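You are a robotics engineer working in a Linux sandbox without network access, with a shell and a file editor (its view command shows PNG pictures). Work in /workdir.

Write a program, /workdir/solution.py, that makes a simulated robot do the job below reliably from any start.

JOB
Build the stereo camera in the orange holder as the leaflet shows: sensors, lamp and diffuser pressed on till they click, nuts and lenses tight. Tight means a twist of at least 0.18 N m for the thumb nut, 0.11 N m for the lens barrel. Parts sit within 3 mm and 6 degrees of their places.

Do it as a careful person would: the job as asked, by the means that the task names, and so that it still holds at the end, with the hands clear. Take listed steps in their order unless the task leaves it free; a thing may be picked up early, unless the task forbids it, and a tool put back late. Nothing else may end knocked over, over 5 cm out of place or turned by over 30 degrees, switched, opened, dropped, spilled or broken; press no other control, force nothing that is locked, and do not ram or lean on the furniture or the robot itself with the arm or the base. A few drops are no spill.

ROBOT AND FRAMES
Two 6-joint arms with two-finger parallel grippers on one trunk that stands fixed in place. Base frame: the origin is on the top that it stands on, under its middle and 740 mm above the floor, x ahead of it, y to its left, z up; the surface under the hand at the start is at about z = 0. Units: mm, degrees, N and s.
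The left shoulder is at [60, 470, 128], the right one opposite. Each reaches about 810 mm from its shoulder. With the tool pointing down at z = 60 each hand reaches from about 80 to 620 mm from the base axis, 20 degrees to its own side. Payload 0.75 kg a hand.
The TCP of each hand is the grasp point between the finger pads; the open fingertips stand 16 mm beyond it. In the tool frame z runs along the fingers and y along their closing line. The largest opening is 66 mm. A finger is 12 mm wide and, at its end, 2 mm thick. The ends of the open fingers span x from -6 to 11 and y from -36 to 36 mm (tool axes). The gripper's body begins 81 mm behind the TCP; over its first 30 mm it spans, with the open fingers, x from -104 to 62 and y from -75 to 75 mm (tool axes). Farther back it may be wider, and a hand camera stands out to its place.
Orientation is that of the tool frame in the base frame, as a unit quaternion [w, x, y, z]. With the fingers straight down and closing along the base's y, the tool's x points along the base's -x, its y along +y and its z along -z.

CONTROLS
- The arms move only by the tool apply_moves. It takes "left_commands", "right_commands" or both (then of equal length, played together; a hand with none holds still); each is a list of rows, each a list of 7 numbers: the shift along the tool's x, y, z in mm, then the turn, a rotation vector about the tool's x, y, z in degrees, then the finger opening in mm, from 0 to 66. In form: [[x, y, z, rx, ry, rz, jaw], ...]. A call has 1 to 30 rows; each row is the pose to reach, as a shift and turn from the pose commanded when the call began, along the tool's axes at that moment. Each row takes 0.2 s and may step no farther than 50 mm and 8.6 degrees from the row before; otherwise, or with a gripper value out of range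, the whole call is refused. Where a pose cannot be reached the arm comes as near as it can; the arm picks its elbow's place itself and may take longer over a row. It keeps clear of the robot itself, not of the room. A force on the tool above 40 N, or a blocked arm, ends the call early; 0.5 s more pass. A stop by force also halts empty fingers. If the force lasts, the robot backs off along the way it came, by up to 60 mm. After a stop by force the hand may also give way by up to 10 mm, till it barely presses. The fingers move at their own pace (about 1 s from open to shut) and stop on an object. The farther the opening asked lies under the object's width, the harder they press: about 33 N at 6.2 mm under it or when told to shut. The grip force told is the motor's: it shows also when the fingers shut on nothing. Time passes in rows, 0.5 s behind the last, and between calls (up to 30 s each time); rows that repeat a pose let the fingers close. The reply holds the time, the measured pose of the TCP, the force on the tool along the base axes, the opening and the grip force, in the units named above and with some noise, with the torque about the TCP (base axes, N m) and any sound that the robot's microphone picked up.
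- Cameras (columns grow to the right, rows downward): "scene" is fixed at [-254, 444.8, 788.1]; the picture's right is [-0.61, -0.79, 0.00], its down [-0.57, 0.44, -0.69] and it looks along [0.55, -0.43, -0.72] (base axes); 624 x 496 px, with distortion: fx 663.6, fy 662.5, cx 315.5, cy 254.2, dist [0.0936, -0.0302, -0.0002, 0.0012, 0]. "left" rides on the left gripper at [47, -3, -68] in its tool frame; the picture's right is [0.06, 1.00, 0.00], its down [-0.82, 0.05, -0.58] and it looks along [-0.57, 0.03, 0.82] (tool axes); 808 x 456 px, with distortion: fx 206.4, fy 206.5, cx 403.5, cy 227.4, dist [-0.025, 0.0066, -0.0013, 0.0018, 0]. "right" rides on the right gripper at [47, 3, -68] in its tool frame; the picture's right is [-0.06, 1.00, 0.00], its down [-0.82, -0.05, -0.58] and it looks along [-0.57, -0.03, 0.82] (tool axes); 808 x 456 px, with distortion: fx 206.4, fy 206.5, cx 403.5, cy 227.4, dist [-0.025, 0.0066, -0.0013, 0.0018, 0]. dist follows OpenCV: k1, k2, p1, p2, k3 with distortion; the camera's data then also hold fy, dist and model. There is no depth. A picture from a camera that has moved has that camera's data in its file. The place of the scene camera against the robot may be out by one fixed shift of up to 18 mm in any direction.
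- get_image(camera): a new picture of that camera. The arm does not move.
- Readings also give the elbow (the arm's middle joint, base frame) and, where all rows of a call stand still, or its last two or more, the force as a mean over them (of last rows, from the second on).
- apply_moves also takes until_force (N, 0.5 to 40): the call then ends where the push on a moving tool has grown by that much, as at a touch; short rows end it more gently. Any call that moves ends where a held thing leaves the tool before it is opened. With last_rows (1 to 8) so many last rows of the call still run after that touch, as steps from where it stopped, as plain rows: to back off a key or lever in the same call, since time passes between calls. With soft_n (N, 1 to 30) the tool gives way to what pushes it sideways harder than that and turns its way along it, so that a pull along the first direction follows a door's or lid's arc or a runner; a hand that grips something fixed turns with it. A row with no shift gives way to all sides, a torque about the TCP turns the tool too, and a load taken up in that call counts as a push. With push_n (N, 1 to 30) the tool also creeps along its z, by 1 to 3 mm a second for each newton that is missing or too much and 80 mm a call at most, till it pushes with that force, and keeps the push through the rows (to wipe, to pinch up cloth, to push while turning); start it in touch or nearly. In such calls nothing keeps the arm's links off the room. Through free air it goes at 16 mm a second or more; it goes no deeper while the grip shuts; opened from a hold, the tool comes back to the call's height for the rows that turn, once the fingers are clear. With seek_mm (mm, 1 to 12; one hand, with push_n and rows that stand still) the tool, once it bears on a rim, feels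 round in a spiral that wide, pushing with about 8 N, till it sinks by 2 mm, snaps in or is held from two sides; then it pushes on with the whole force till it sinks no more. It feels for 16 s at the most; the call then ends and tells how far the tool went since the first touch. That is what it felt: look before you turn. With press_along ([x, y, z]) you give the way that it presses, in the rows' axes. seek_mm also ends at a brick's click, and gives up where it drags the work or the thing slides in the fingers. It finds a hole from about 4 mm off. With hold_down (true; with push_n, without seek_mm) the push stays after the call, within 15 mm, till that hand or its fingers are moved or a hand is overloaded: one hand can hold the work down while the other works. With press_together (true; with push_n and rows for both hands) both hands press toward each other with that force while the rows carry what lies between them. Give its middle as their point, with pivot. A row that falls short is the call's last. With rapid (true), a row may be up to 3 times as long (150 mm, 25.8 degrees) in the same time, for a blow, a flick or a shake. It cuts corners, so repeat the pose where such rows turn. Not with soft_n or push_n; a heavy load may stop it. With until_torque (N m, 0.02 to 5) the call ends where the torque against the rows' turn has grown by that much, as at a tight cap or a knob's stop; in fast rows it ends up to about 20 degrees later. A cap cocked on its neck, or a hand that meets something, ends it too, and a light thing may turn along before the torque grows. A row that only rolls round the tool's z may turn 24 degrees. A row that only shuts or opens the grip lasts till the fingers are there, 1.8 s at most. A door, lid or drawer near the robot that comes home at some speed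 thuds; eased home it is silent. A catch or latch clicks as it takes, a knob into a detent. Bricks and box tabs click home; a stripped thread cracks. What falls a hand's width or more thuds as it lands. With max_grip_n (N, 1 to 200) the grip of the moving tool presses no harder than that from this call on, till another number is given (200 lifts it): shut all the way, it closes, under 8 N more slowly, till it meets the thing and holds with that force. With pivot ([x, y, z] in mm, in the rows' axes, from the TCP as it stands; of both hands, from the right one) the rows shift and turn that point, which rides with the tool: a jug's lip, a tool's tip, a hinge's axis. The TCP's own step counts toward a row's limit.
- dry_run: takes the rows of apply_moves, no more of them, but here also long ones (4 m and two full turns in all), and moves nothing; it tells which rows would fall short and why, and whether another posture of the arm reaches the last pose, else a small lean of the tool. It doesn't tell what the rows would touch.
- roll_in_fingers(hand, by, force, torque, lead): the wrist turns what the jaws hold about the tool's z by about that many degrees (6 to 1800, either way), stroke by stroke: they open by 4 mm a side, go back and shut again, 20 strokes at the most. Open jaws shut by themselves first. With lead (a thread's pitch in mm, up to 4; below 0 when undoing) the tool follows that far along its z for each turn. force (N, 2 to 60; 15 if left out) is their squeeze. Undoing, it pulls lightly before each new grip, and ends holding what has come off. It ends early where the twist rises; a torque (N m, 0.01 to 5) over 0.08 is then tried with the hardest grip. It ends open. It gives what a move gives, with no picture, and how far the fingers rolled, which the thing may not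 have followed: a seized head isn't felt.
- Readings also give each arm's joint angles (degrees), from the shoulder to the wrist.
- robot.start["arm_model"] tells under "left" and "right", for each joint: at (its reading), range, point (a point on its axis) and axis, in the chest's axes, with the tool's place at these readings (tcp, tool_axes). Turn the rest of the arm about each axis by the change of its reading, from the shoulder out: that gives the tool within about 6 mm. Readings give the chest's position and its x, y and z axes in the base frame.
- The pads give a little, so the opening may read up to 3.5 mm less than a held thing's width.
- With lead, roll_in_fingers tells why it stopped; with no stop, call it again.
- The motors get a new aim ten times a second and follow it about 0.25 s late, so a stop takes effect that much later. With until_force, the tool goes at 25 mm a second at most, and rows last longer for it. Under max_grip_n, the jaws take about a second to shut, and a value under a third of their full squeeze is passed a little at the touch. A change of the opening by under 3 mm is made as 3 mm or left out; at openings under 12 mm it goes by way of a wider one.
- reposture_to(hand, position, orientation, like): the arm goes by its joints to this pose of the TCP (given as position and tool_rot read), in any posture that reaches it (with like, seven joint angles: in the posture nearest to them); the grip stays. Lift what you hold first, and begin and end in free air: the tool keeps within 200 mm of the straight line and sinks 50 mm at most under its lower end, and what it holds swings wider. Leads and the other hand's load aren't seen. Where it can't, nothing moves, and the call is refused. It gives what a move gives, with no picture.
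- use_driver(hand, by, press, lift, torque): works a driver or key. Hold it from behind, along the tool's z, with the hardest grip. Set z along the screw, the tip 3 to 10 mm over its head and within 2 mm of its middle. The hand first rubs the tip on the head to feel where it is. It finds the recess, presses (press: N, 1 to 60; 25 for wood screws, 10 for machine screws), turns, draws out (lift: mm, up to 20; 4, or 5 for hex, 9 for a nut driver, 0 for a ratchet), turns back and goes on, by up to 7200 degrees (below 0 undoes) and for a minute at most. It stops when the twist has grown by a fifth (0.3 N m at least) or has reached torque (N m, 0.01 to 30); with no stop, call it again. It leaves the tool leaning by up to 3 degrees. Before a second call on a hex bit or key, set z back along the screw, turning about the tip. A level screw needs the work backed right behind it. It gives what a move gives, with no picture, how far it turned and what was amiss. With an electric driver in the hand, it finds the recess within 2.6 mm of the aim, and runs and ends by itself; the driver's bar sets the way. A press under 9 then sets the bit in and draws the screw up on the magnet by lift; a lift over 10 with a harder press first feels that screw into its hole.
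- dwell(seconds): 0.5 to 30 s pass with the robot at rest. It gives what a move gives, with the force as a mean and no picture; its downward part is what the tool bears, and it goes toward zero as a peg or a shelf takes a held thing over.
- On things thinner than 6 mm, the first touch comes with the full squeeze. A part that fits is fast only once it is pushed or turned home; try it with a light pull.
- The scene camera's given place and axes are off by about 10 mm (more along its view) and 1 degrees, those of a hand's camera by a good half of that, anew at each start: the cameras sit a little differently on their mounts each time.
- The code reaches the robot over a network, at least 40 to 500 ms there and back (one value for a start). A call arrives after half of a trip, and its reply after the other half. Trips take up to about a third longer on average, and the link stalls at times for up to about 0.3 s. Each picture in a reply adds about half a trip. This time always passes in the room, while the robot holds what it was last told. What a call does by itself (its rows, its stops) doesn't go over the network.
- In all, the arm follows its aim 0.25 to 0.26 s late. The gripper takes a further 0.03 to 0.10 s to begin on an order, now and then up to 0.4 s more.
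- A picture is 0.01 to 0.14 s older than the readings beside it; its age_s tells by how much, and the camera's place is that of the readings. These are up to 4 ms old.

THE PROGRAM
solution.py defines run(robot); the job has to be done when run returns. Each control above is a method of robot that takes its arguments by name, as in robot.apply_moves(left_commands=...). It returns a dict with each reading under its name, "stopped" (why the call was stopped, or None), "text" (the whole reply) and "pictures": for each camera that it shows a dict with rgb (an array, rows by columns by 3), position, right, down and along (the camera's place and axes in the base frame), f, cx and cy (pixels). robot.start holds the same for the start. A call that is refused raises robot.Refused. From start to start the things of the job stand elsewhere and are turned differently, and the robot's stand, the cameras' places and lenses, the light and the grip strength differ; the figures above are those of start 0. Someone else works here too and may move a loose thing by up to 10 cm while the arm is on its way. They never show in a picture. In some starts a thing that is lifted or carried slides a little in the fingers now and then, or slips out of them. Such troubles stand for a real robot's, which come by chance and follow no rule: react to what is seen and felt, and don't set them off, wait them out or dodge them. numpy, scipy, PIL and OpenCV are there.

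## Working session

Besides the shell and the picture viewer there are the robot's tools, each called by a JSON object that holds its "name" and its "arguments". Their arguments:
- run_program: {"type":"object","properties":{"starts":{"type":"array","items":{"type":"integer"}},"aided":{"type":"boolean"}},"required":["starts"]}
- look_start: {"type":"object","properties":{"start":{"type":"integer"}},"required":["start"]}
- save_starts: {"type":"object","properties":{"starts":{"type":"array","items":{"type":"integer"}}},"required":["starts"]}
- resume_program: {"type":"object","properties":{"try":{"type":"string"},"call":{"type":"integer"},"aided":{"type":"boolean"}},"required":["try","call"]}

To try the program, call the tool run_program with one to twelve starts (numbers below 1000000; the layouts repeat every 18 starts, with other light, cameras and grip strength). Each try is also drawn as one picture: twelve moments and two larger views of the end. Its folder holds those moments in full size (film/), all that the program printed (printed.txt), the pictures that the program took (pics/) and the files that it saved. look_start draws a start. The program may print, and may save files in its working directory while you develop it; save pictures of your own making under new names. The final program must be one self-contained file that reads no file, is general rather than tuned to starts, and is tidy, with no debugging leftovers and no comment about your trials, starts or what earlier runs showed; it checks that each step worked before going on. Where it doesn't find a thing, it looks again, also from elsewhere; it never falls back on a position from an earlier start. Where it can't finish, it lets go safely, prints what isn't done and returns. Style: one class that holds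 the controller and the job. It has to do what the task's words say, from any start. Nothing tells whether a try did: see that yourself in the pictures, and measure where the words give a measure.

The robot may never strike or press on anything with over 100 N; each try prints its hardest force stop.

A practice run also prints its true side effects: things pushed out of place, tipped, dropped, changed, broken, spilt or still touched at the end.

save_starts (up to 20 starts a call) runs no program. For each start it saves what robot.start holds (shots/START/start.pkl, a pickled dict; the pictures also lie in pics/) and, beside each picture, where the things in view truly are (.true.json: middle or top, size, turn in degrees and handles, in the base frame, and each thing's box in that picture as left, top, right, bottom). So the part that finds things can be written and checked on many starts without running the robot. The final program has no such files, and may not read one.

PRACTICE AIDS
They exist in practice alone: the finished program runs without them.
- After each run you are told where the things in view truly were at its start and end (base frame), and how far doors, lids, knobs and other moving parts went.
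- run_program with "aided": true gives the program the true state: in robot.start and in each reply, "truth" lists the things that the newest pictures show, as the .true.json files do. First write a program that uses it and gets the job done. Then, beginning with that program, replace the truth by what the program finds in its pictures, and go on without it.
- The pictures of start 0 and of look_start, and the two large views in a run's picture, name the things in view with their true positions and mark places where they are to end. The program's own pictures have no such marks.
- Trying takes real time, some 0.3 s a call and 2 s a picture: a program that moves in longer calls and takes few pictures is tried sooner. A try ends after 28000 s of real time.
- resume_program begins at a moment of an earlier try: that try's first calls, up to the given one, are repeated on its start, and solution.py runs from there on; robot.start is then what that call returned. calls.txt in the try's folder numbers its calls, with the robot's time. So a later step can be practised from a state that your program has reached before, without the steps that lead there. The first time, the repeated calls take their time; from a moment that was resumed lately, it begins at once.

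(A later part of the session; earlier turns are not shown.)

View /workdir/v/a.png

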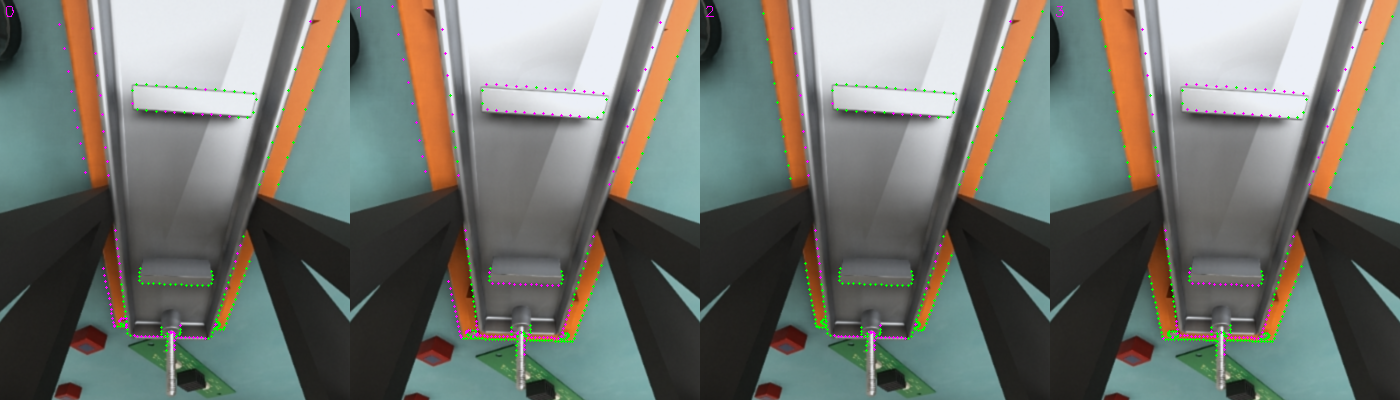

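```bash
cd /workdir; ls; wc -l src/*.py; cat build.sh
```

```text
__pycache__
build.sh
dev
pics
runs
shots
solution.py
src
start0
v
  205 src/a_geometry.py
  145 src/b_shapes.py
  238 src/c_vision.py
  207 src/d_estimate.py
  170 src/e_motion.py
  135 src/f_find.py
   87 src/g_pick.py
  100 src/h_place.py
  106 src/i_fix.py
  131 src/j_job.py
 1524 total
#!/bin/bash
cd /workdir; cat src/[a-z]_*.py "$@" > solution.py; python3 -m py_compile solution.py
```

```bash
cd /workdir; cat src/a_*.py src/b_*.py src/c_*.py
```

```text
"""Builds the stereo camera in the orange holder, in the order of the leaflet.

Units are mm, degrees, N and s. Poses are 4 x 4 matrices; a part's frame lies in the middle of its
underside, with x along its length.
"""
import itertools
from collections import namedtuple
from types import SimpleNamespace

import cv2
import numpy as np
from numpy.linalg import inv, norm
from scipy.linalg import block_diag
from scipy.spatial import ConvexHull
from scipy.spatial.transform import Rotation

RAD = np.pi / 180
HANDS = ("left", "right")


# ---------------------------------------------------------------------------------------- geometry

def turn(vector):
    """Rotation matrix of a rotation vector."""
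    return cv2.Rodrigues(np.array(vector, float) * RAD)[0]


def turn_vector(rotation):
    return Rotation.from_matrix(rotation).as_rotvec(degrees=True)


def frame(rotation=np.eye(3), place=(0, 0, 0)):
    pose = np.eye(4)
    pose[:3, :3], pose[:3, 3] = rotation, place
    return pose


def as_pose(six):
    """Pose of a shift followed by a rotation vector."""
    return frame(turn(six[3:]), six[:3])


def as_six(pose):
    return np.r_[pose[:3, 3], turn_vector(pose[:3, :3])]


def upright(x=0.0, y=0.0, z=0.0, yaw=0.0):
    return as_pose([x, y, z, 0, 0, yaw])


def pointing_down(x=0.0, y=0.0, z=0.0, yaw=0.0):
    """Tool pose with the fingers down and the camera looking along the yaw."""
    return upright(x, y, z, yaw) @ np.diag([-1.0, 1, -1, 1])


def raised(pose, height):
    return upright(z=height) @ pose


def mapped(pose, points):
    return points @ pose[:3, :3].T + pose[:3, 3]


def pose_gap(goal, pose):
    """Shift and turn from the pose to the goal, along the outer frame's axes."""
    return np.r_[goal[:3, 3] - pose[:3, 3], turn_vector(goal[:3, :3] @ pose[:3, :3].T)]


def between(first, second, share):
    gap = pose_gap(second, first) * share
    return frame(turn(gap[3:]) @ first[:3, :3], first[:3, 3] + gap[:3])


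def yaw_of(pose):
    return np.arctan2(-pose[0, 1], pose[1, 1]) / RAD


def bearing(vector):
    return np.arctan2(vector[1], vector[0]) / RAD


def tilt_of(pose):
    return np.arccos(np.clip(pose[2, 2], -1, 1)) / RAD


def wrapped(angle, period=360.0):
    return (angle + period / 2) % period - period / 2


def nearest_rotation(matrix):
    left, _, right = np.linalg.svd(matrix)
    return left @ right


# -------------------------------------------------------------------------------------- kinematics

LEAST_BEND = 21

Chain = namedtuple("Chain", "used axes points zero limits tool")


def make_chain(model, chest):
    """The six moving joints of an arm model, in the base frame."""
    used = [j for j, (low, high) in enumerate(model["range"]) if high > low]
    axes = np.array(model["axis"], float)[used]
    tool = frame(nearest_rotation(np.array(model["tool_axes"]).T), np.array(model["tcp"]) + chest)
    return Chain(used, axes / norm(axes, axis=1)[:, None], np.array(model["point"])[used] + chest,
                 np.array(model["at"])[used], np.array(model["range"])[used], tool)


def forward(chain, joints):
    """Tool pose, and how it shifts and turns with each joint."""
    pose, axes, points = np.eye(4), [], []
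    for axis, point, angle in zip(chain.axes, chain.points, joints - chain.zero):
        axes.append(pose[:3, :3] @ axis)
        points.append(mapped(pose, point))
        rotation = turn(axis * angle)
        pose = pose @ frame(rotation, point - rotation @ point)
    pose = pose @ chain.tool
    return pose, np.hstack([np.cross(axes, pose[:3, 3] - points) * RAD, axes]).T


def inverse(chain, goal, joints):
    """Joint angles near the given ones that reach the goal, or None."""
    joints = np.array(joints, float)
    for _ in range(25):
        pose, jacobian = forward(chain, joints)
        gap = pose_gap(goal, pose)
        if np.abs(gap).max() < 2e-3:
            return joints
        step = np.linalg.solve(jacobian.T @ jacobian + 1e-4 * np.eye(6), jacobian.T @ gap)
        joints += step * min(1, 25 / np.abs(step).max())
        joints[2] = max(joints[2], 15)
    return None


def reach(chain, goal):
    """Joint angles within the limits that reach the goal with the wrist above the tool, or None."""
    foot, joints = chain.points[0], chain.zero.copy()
    swing = wrapped(bearing(goal[:3, 3] - foot) - bearing(chain.tool[:3, 3] - foot))
    joints[0] += swing * chain.axes[0, 2]
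    joints[5] = wrapped(joints[5] + (yaw_of(goal) - yaw_of(chain.tool) - swing) * chain.axes[5, 2])
    joints = inverse(chain, goal, joints)
    if joints is None or joints[2] < LEAST_BEND or np.any(np.abs(joints - chain.limits.mean(1)) > np.ptp(chain.limits, axis=1) / 2 - 6):
        return None
    return joints


def radius_of(chain, pose):
    return norm((pose[:3, 3] - chain.points[0])[:2])


def shoulder_room(chain, joints):
    """How far the gripper's flanks and the wrist are from meeting the arm's own shoulder."""
    pose = forward(chain, joints)[0]
    flanks = mapped(pose, np.array([[0, 33, -60], [0, -33, -60], [-10, 0, -230]]))
    return norm((flanks - chain.points[0])[:, :2], axis=1).min() - (163 if pose[2, 3] < 110 else 90)


def droop(chain, joints):
    """How far the arm's weight turns each joint beyond its command."""
    return np.array([0, 0.0034 * (radius_of(chain, forward(chain, joints)[0]) - 65), 0.35, 0, 0, 0])


def stickiness(chain, joints):
    """How far each joint trails its command for friction."""
    return np.array([0.14, 0.2 + 0.002 * radius_of(chain, forward(chain, joints)[0]), 0.44, 0.25, 0.25, 0.25])


def read_joints(chain, reply, hand):
    """Joint angles that agree best with both the read angles and the read pose of the tool."""
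    joints = np.array(reply[hand + "_joint angles"], float)[chain.used]
    w, x, y, z = reply[hand + "_tool_rot"]
    pose, jacobian = forward(chain, joints)
    gap = pose_gap(frame(Rotation.from_quat([x, y, z, w]).as_matrix(), reply[hand + "_position"]), pose)
    weighted = jacobian.T * [0.3, 0.3, 0.3, 1, 1, 1]
    return joints + np.linalg.solve(weighted @ jacobian + np.eye(6), weighted @ gap)


def joint_path(chain, corners):
    """Joint angles for each row of a way through the corners, slow near each of them."""
    path = []
    for start, end in zip(corners, corners[1:]):
        shift = norm(pose_gap(forward(chain, end)[0], forward(chain, start)[0])[:3])
        roll = abs(end[5] - start[5]) + abs(end[0] - start[0])
        if max(shift, roll) > 1:
            count = int(max(shift / 30, roll / 6.5)) + 2
            shares = np.arange(1, count + 1) / count
            path += [start + (end - start) * (share - np.sin(2 * np.pi * share) / 20) for share in shares]
    return path or [corners[-1]]


def in_rows(start, aims):
    """The commanded poses, with more between them where a step would be too long for one row."""
    rows = []
    for last, aim in zip([start, *aims], aims):
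        gap = pose_gap(aim, last)
        count = int(max(norm(gap[:3]) / 48, norm(gap[3:]) / 8.3)) + 1
        rows += [between(last, aim, k / count) for k in range(1, count + 1)]
    return rows


def clearance(obstacles, points):
    """A lower bound on the distance from the points to convex obstacles, each given by its face planes."""
    return min((points @ planes[:, :3].T + planes[:, 3]).max(1).min() for planes in obstacles)


# ------------------------------------------------------------------------------------------ shapes

# Mixes of red, green, blue and greyness that are high on a surface and low on what lies around it.
ORANGE, BLUE, GREEN = (0.7, -0.2, -0.5, 0), (0, -0.7, 0.7, 0), (-0.25, 0.75, -0.5, 0)
BRASS, RED, SILVER = (0.4, 0.3, -0.58, 0), (0.5, -0.9, 0.2, 0), (0.1, 0, 0, 1)
DARK, WHITE, ANY = (-0.3, -0.4, -0.3, 0), (0.6, 0, 0.4, 0), (0, 0, 0, 0)

Solid = namedtuple("Solid", "middle reach planes starts ends sides colour")
Kind = namedtuple("Kind", "name size period hues solids")


def unlike(colour):
    return tuple(-share for share in colour)


def solid(corners, colour):
    """Convex hull of the corners. Without a colour it only hides what lies behind it."""
    hull = ConvexHull(corners)
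    edges = [(*np.delete(hull.simplices[face], k), face, other)
             for face in range(len(hull.simplices)) for k, other in enumerate(hull.neighbors[face])
             if face < other and hull.equations[face, :3] @ hull.equations[other, :3] < 0.9999]
    edges, middle = np.array(edges), corners.mean(0)
    return Solid(middle, norm(corners - middle, axis=1).max(), np.unique(hull.equations.round(4), axis=0),
                 corners[edges[:, 0]], corners[edges[:, 1]], hull.equations[edges[:, 2:]], colour)


def block(length, width, low, high, colour=None, x=0.0, y=0.0, rounding=0.0):
    signs = np.array(list(itertools.product((-1, 1), repeat=3)), float)
    half = np.array([length, width, high - low]) / 2 - rounding
    ways = np.vstack([np.eye(3), (1 - np.eye(3)) / np.sqrt(2)])
    corners = np.vstack([signs * (half + rounding * way) for way in ways])
    return solid(np.unique(corners, axis=0) + [x, y, (low + high) / 2], colour)


def turned(profile, colour=None, x=0.0, y=0.0):
    """Round solid with the given radii at the given heights."""
    count = 28 if max(profile)[0] > 6 else 14
    angles = np.arange(count) * 2 * np.pi / count
    ring = np.c_[np.cos(angles), np.sin(angles), np.zeros(count)] / np.cos(np.pi / count)
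    return solid(np.vstack([ring * radius + [x, y, z] for radius, z in profile]), colour)


def rod(radius, low, high, colour=None, x=0.0, y=0.0):
    return turned([(radius, low), (radius, high)], colour, x, y)


def disc(radius, z, colour, x=0.0, y=0.0):
    return rod(radius, z, z + 0.01, colour, x, y)


ENDS = (-1, 1)
STUD_X, OPTIC_X = 82.0, 36.0

HOLDER = Kind("holder", (250, 90, 8), 180, ("orange",), [
    block(250, 90, 0, 7.6, ORANGE, rounding=1.2),
    *[block(6, 44, 8, 17, x=99 * a) for a in ENDS],
    *[block(30, 6, 8, 17, x=75 * a, y=31 * b) for a in ENDS for b in ENDS],
    *[rod(4.1, 8, 8.6, unlike(ORANGE), 115.2 * a, 35.1 * b) for a in ENDS for b in ENDS]])
HOUSING = Kind("housing", (190, 54, 12), 180, ("pale", "grey"), [
    block(190, 54, 10, 12, SILVER), block(190, 54, 0, 3),
    *[block(6, 34, 3, 16, ANY, OPTIC_X * a) for a in ENDS], *[rod(5.8, 3, 16, ANY, STUD_X * a) for a in ENDS],
    *[turned([(2.1, 17), (2.1, 46), (1.4, 47)], ANY, STUD_X * a) for a in ENDS]])
BOARD = Kind("board", (180, 44, 2), 180, ("green",), [
    block(180, 44, 0, 1.6, GREEN), block(24, 24, 1.6, 14.6, DARK),
    *[disc(2.9, 1.6, unlike(GREEN), STUD_X * a) for a in ENDS],
    *[block(9.8, 9.8, 1.6, 5.6, WHITE, OPTIC_X * a) for a in ENDS]])
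SENSOR = Kind("sensor", (22, 22, 13), 90, ("red",), [
    block(21.2, 21.2, 0, 13, RED), block(11, 11, 13, 13.01, unlike(RED))])
COVER = Kind("cover", (190, 54, 23), 180, ("blue",), [
    block(190, 54, 0, 23.2, BLUE), rod(3.8, 23.2, 28.8, unlike(BLUE)),
    *[rod(8, 23.2, 28.2, unlike(BLUE), OPTIC_X * a) for a in ENDS],
    *[disc(4.8, 28.2, DARK, OPTIC_X * a) for a in ENDS],
    *[disc(2.7, 23.2, (0, -0.3, -0.7, 0), STUD_X * a) for a in ENDS]])
NUT = Kind("nut", (25, 25, 12), None, ("yellow", "gleaming"), [
    rod(12.2, 0, 11.8, ANY), disc(12.3, 11.8, BRASS), disc(2.8, 11.8, (-0.7, -0.3, 0, 0))])
LENS = Kind("lens", (27, 27, 28), None, ("dark",), [
    rod(13.5, 11.1, 28, DARK), rod(12, 0, 11.1, DARK), disc(9.3, 28, (-0.5, -0.5, 0, 0))])
LAMP = Kind("lamp", (18, 18, 20), None, ("yellow", "gleaming"), [
    rod(8.8, 0, 16, BRASS), turned([(5.3, 16), (5.3, 19), (4.1, 21.3)], (0, 0, 0.3, 0.6))])
DIFFUSER = Kind("diffuser", (18, 18, 16), None, ("white", "pale"), [
    turned([(9.2, 0), (9.2, 9.6), (8.4, 12), (6.9, 14.5), (3.4, 16)], SILVER)])
LEAFLET = Kind("leaflet", (420, 193, 265), 360, ("pale",), [
    solid(np.array([[x, y, z] for x in (-212, 212) for y, z in ((-2, 0), (195, 0), (195, 268))], float), None)])

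# Sharp edges of a finger, with y counted from its pad: start, end, outward way, least opening to see it.
FINGER_EDGES = [((8.97, 2.38, 13.5), (16.37, 19.15, -24.0), (0, 1, 0), 0),
                ((6.5, -0.14, 15.92), (0.51, -0.14, 15.98), (0, -1, 0), 30),
                ((-2.48, 0.14, 13.28), (-24.35, 6.28, -46.56), (0, -1, 0), 15)]
FINGER_HULL = np.array([[8.5, -0.2, 16], [8.5, 1.3, 16], [-1.5, -0.2, 16], [16.5, 19.5, -24], [17, 1, -30],
                        [22, 30, -36], [22, 34, -55], [-26, 6.8, -52], [-30, 8, -66], [-30, 40, -66],
                        [10, 40, -66]])
TIP = 16.0

# The robot's mast and the feet of its arms.
FIXTURES = [rod(62, 0, 900), *[rod(108, 0, 60, x=60, y=470 * a) for a in ENDS]]


def hand_points(opening):
    """Points spread over the outside of the fingers and the gripper's body, in the tool's frame."""
    fingers = [[x, side * (opening / 2 + y), z] for side in ENDS for x, y, z in
               ((-2, 2, TIP), (9, 2, TIP), (-6, 7, 4), (11, 7, 4), (-11, 13, -9), (14, 13, -9), (-20, 24, -34), (19, 24, -34))]
    ring = [[x, 75 * side] for x in np.linspace(-104, 62, 8) for side in ENDS]
    ring += [[x, y] for x in (-104, 62) for y in np.linspace(-50, 50, 5)]
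    return np.array(fingers + [[70, 20 * side, -55] for side in ENDS] + [[*xy, z] for xy in ring for z in (-81, -125)])


def outline(piece, pose):
    """Points on a solid's outline and the outward normals there, for its pose in the camera's frame."""
    eye = inv(pose)[:, 3]
    front = piece.sides @ eye > 0
    rim = front[:, 0] != front[:, 1]
    starts, spans = piece.starts[rim], (piece.ends - piece.starts)[rim]
    normals = np.cross(spans, starts - eye[:3])
    normals *= np.sign(((starts - piece.middle) * normals).sum(1))[:, None]
    counts = np.clip(norm(spans, axis=1) // 2.5, 1, 40).astype(int)
    edge = np.repeat(np.arange(len(counts)), counts)
    share = (np.arange(len(edge)) - (np.cumsum(counts) - counts)[edge] + 0.5) / counts[edge]
    return mapped(pose, starts[edge] + spans[edge] * share[:, None]), normals[edge] @ pose[:3, :3].T


def hidden_by(piece, pose, points):
    """Which of the points, given in the camera's frame, lie in or behind the solid."""
    middle = mapped(pose, piece.middle)
    near = norm(np.cross(points, middle), axis=1) < piece.reach * norm(points, axis=1)
    normals = piece.planes[:, :3] @ pose[:3, :3].T
    room = normals @ pose[:3, 3] - piece.planes[:, 3] - 0.15
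    rate = points[near] @ normals.T + 1e-12
    enter = np.where(rate < 0, room / rate, 0).max(1)
    leave = np.where(rate > 0, room / rate, 1).min(1)
    near[near] = np.maximum(enter, 0) < np.minimum(leave, 1)
    return near


def finger_outline(width, mount):
    """Points on the fingers' edges and the outward normals there, in the camera's frame."""
    points, normals = [], []
    for (start, end, outward, least), side in itertools.product(FINGER_EDGES, ENDS):
        if width >= least:
            line = (np.linspace(start, end, 14) + [0, width / 2, 0]) * [1, side, 1]
            normal = np.cross(line[-1] - line[0], line[0] - mount[:3, 3])
            points.append(line)
            normals.append(np.tile(normal * np.sign(normal[1] * outward[1] * side), (len(line), 1)))
    return mapped(inv(mount), np.vstack(points)), np.vstack(normals) @ mount[:3, :3]


# ---------------------------------------------------------------------------------------- pictures

TABLE_COLOUR = np.array([130, 170, 168], np.float32)
MAP_LEVEL, MAP_HALF = 6.0, 400

View = namedtuple("View", "rgb focal centre distortion covered")
Chart = namedtuple("Chart", "corner eye seen rgb classes")
Sighting = namedtuple("Sighting", "score seen pose")


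def camera_pose(picture):
    axes = np.column_stack([picture["right"], picture["down"], picture["along"]])
    return frame(nearest_rotation(axes), picture["position"])


def colour_gains(picture):
    """Gains that undo a camera's brightness and colour cast, judged by the table."""
    hue, saturation, value = cv2.split(cv2.cvtColor(picture["rgb"].astype(np.float32) / 255, cv2.COLOR_RGB2HSV))
    table = (hue > 145) & (hue < 202) & (saturation > 0.13) & (saturation < 0.45) & (value > 0.25)
    if table.sum() < 2000:
        return np.ones(3, np.float32)
    return TABLE_COLOUR / np.median(picture["rgb"][table], axis=0).astype(np.float32)


def make_view(picture, gains, mount, width):
    rgb = cv2.GaussianBlur(picture["rgb"].astype(np.float32) * gains, (0, 0), 0.6)
    focal = np.array([picture["f"], picture.get("fy", picture["f"])])
    centre = np.array([picture["cx"], picture["cy"]])
    covered = np.zeros(rgb.shape[:2], np.uint8)
    for side in ENDS:
        finger = mapped(inv(mount), (FINGER_HULL + [0, width / 2, 0]) * [1, side, 1])
        pixels = finger[:, :2] / np.maximum(finger[:, 2:], 3) * focal + centre
        cv2.fillConvexPoly(covered, cv2.convexHull(pixels.round().astype(np.int32)), 1)
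    covered[[0, -1]] = covered[:, [0, -1]] = 1
    return View(rgb, focal, centre, np.array(picture.get("dist", np.zeros(5)), float),
                cv2.dilate(covered, np.ones((7, 7), np.uint8)))


def project(view, points):
    x, y = np.moveaxis(np.clip(points[..., :2] / np.maximum(points[..., 2:], 1e-3), -3, 3), -1, 0)
    k1, k2, p1, p2, k3 = view.distortion
    square = x * x + y * y
    swell = 1 + square * (k1 + square * (k2 + square * k3))
    return np.stack([x * swell + 2 * p1 * x * y + p2 * (square + 2 * x * x),
                     y * swell + 2 * p2 * x * y + p1 * (square + 2 * y * y)], -1) * view.focal + view.centre


def sample(image, pixels, method=cv2.INTER_CUBIC):
    return cv2.remap(image, pixels.astype(np.float32), None, method, borderMode=cv2.BORDER_REPLICATE)


def in_sight(view, pixels):
    columns, rows = np.moveaxis(np.clip(pixels.round(), 0, np.array(view.covered.shape[::-1]) - 1).astype(int), -1, 0)
    return view.covered[rows, columns] == 0


def edge_slopes(view, points, normals):
    """Pixels that an outline goes outward for each millimetre that a point moves in the camera's frame."""
    return normals / norm(normals[:, :2], axis=1, keepdims=True) * view.focal[0] / points[:, 2:]


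def find_edges(view, points, normals, colours, reach):
    """Searches across an outline for the edge that shows it; gives its distance in pixels and its contrast."""
    across = normals[:, :2] / norm(normals[:, :2], axis=1, keepdims=True)
    span = np.ceil(np.max(reach)) + 1.5
    steps = np.arange(-span, span + 0.1, 0.5)
    lines = sample(view.rgb, project(view, points)[:, None] + across[:, None] * steps[:, None])
    lines = np.dstack([lines, -150 * np.ptp(lines, axis=2) / (np.abs(lines).max(2) + 20)])
    falls = lines[:, :-2] - lines[:, 2:]
    falls = np.where(colours.any(1)[:, None], (falls * colours[:, None]).sum(2), norm(falls[..., :3], axis=2) / 1.7)
    before, at, after, steps = falls[:, :-2], falls[:, 1:-1], falls[:, 2:], steps[2:-2]
    off = np.abs(steps) / np.reshape(reach, (-1, 1))
    merit = np.where((at >= before) & (at > after) & (off <= 1.1), at, 0) * np.exp(-0.7 * off ** 2)
    best = np.arange(len(points)), merit.argmax(1)
    bend = np.minimum(before[best] - 2 * at[best] + after[best], -1e-6)
    distance = steps[best[1]] + np.clip(0.25 * (before[best] - after[best]) / bend, -0.5, 0.5)
    return distance, np.where(merit[best] > 0, at[best], 0)


def edge_rates(points, slopes):
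    """Pixels that an outline moves for each shift and turn about the frame's origin."""
    return np.hstack([slopes, np.cross(points, slopes) * RAD])


def trust(misfit, scale):
    return 1 / (1 + 0.5 * (misfit / scale) ** 2) ** 2 / scale ** 2


def fit_mount(shots, given):
    """The camera's true pose on the hand, from the fingers' edges in views with the given openings."""
    def contrast(shift):
        total = 0
        for darkness, view, points, across in coarse:
            pixels = project(view, points[None] - shift[:, None])
            total += (sample(darkness, pixels - 3 * across) - sample(darkness, pixels + 3 * across)).mean(1)
        return total

    coarse = []
    for view, width in shots:
        points, normals = finger_outline(width, given)
        darkness = cv2.GaussianBlur(np.clip((110 - view.rgb.max(2)) / 40, 0, 1), (0, 0), 1.5)
        coarse.append((darkness, view, points, normals[:, :2] / norm(normals[:, :2], axis=1, keepdims=True)))
    shifts = np.mgrid[-12:12.1:1.5, -12:12.1:1.5, -27:27.1:3].reshape(3, -1).T
    error = np.r_[shifts[contrast(shifts).argmax()], 0, 0, 0]
    firmness = np.diag(1 / np.array([8, 8, 15, 0.6, 0.6, 0.6]) ** 2)
    for reach in (10, 8, 6, 4, 3, 2, 2):
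        matrix, pull = firmness.copy(), -firmness @ error
        for view, width in shots:
            points, normals = finger_outline(width, given @ as_pose(error))
            distance, strength = find_edges(view, points, normals, np.tile(DARK, (len(points), 1)), reach)
            rates = -edge_rates(points, edge_slopes(view, points, normals))
            weight = trust(distance, max(0.4, reach / 3)) * (strength > 10)
            matrix += rates.T @ (rates * weight[:, None])
            pull += rates.T @ (weight * distance)
        error += np.linalg.solve(matrix, pull)
    return given @ as_pose(error)


def colour_classes(rgb):
    hue, saturation, value = cv2.split(cv2.cvtColor(np.maximum(rgb, 0) / 255, cv2.COLOR_RGB2HSV))

    def band(low, high, least):
        return ((hue - low) % 360 < high - low) & (saturation > least) & (value > 0.16)

    table = band(152, 198, 0.13) & (saturation < 0.5) & (value > 0.22)
    grey = ~table & (saturation < 0.17)
    yellow = band(34, 75, 0.22)
    return dict(table=table, red=band(-20, 13, 0.35), orange=band(13, 34, 0.35), yellow=yellow,
                gleaming=yellow | (grey | band(20, 90, 0.1)) & (value > 0.78),
                green=band(75, 150, 0.16), blue=band(203, 240, 0.35) & (value > 0.25),
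                dark=~table & (value < 0.4) | (grey | band(200, 260, 0.1)) & (value < 0.62),
                grey=grey & (value > 0.15), pale=grey & (value > 0.42), white=grey & (value > 0.62))


def chart_of(view, camera):
    """The view's colours laid out on the table, with one cell for each millimetre."""
    eye = camera[:3, 3]
    half = int(min(MAP_HALF, 1.5 * eye[2]))
    offsets = np.mgrid[-half:half + 1, -half:half + 1].T.astype(np.float32)
    points = np.dstack([offsets, np.full(offsets.shape[:2], MAP_LEVEL - eye[2])]) @ camera[:3, :3]
    pixels = project(view, points)
    seen = in_sight(view, pixels) & (points[..., 2] > 20) & (norm(offsets, axis=2) < half)
    rgb = sample(view.rgb, pixels, cv2.INTER_LINEAR)
    return Chart(eye[:2] - half, eye, seen, rgb, {hue: cells & seen for hue, cells in colour_classes(rgb).items()})


def on_chart(chart, points):
    rays = points - chart.eye
    return chart.eye[:2] + rays[:, :2] * (MAP_LEVEL - chart.eye[2]) / rays[:, 2:] - chart.corner


def shadow(chart, kind, pose):
    """Outline of a thing's main body on a chart."""
    body = kind.solids[:2 if kind.name in ("housing", "lens") else 1]
    corners = np.vstack([ends for piece in body for ends in (piece.starts, piece.ends)])
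    return cv2.convexHull(on_chart(chart, mapped(pose, corners)).astype(np.float32))[:, 0]


def centroid(polygon):
    moments = cv2.moments(polygon)
    return np.array([moments["m10"], moments["m01"]]) / moments["m00"]


def match(chart, kind, pose, patch):
    """How well a thing at the pose, with the table around it, explains a patch of its colour."""
    corners = shadow(chart, kind, pose).round().astype(np.int32)
    both = np.vstack([corners, patch])
    low, high = np.maximum(both.min(0) - 10, 0), both.max(0) + 11
    window = np.s_[low[1]:high[1], low[0]:high[0]]
    seen = chart.seen[window]
    expected, shown = (cv2.fillPoly(np.zeros(seen.shape, np.uint8), [polygon - low], 1) for polygon in (corners, patch))
    around = (cv2.dilate(expected, np.ones((17, 17))) > cv2.dilate(expected, np.ones((7, 7)))) & seen
    overlap = (expected & shown & seen).sum() / max(((expected | shown) & seen).sum(), 1)
    clear = chart.classes["table"][window][around].sum() / max(around.sum(), 1)
    share = min((expected & seen).sum() / cv2.contourArea(corners), 1)
    score = overlap * min(0.25 + clear, 1) * min(share / (0.9 if kind.size[0] < 50 else 0.6), 1)
    if "yellow" in kind.hues:
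        top = on_chart(chart, mapped(pose, np.array([[0, 0, kind.size[2]]])))[0]
        paler = cv2.getRectSubPix(chart.rgb, (4, 4), tuple(top))[..., 2].mean() - np.median(chart.rgb[window][shown > 0, 2])
        score *= 1 if (paler > 20) == (kind is LAMP) else 0.7
    return Sighting(score, share, pose)


def is_bare(chart, kind, pose):
    """Whether the chart shows nothing but table where a thing should stand."""
    corners = shadow(chart, kind, pose).round().astype(np.int32)
    expected = cv2.fillPoly(np.zeros(chart.seen.shape, np.uint8), [corners], 1) > 0
    return (expected & chart.classes["table"]).sum() > 0.8 * cv2.contourArea(corners)


def patches(chart, kind):
    """Convex outlines of the patches that have a thing's colour and roughly its size."""
    for hue in kind.hues:
        cells = cv2.morphologyEx(chart.classes[hue].astype(np.uint8), cv2.MORPH_CLOSE, np.ones((3, 3)))
        cells = cv2.morphologyEx(cells, cv2.MORPH_OPEN, np.ones((11, 11) if kind is HOUSING else (3, 3)))
        for contour in cv2.findContours(cells, cv2.RETR_LIST, cv2.CHAIN_APPROX_SIMPLE)[0]:
            patch = cv2.convexHull(contour)[:, 0]
            if 0.3 < cv2.contourArea(patch) / np.prod(kind.size[:2]) < 3:
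                yield patch


def sightings(chart, kind):
    """Places where the chart shows a thing of this kind standing on the table, the best first."""
    length, width, _ = kind.size
    found = []
    for patch in patches(chart, kind):
        middle, sides, angle = cv2.minAreaRect(patch)
        middle = centroid(patch) if length == width else np.array(middle)
        pose = upright(*(middle + chart.corner), 0, angle + 90 * (sides[1] > sides[0]))
        for _ in range(2):
            pose[:2, 3] += middle - centroid(shadow(chart, kind, pose))
        slack = max(length - max(sides), 0) / 2
        tries = [match(chart, kind, pose @ upright(shift), patch) for shift in (0, slack, -slack)]
        found.append(max(tries, key=lambda sighting: sighting.score))
    return sorted((sighting for sighting in found if sighting.score > 0.5), key=lambda sighting: -sighting.score)


def find_leaflet(charts):
    """Pose of the leaflet's lower edge, with y toward its back: a pale strip that ends on the table."""
    step, corner = 4.0, np.array([200.0, -600.0])
    grid = np.mgrid[:170, :300].T * step + corner
    pale, table = (sum(cv2.remap(chart.classes[hue].astype(np.float32), (grid - chart.corner).astype(np.float32),
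                                 None, cv2.INTER_NEAREST) for chart in charts) for hue in ("pale", "table"))
    paleness = ((pale - table) / (pale + table + 0.2)).astype(np.float32)
    best = (0.0, None)
    for yaw in range(-135, -44, 2):
        x, y = np.moveaxis((np.mgrid[-64:65, -64:65].T * step) @ turn([0, 0, yaw])[:2, :2], -1, 0)
        beyond, line = np.abs(x) - LEAFLET.size[0] / 2, (y > 1) & (y < 13)
        zones = [(line & (beyond < 0), 1), (line & (beyond < 0) & (beyond > -25), 1),
                 ((y < -1) & (y > -16) & (beyond < 0), -1), (line & (beyond > 4) & (beyond < 35), -1)]
        merit = np.prod([0.5 + 0.5 * sign * cv2.filter2D(paleness, -1, (zone / zone.sum()).astype(np.float32),
                                                         borderType=cv2.BORDER_CONSTANT) for zone, sign in zones], 0)
        spot = np.unravel_index(merit.argmax(), merit.shape)
        if merit[spot] > best[0]:
            best = merit[spot], upright(*grid[spot], 0, yaw)
    return Sighting(best[0], 1.0, best[1])
```

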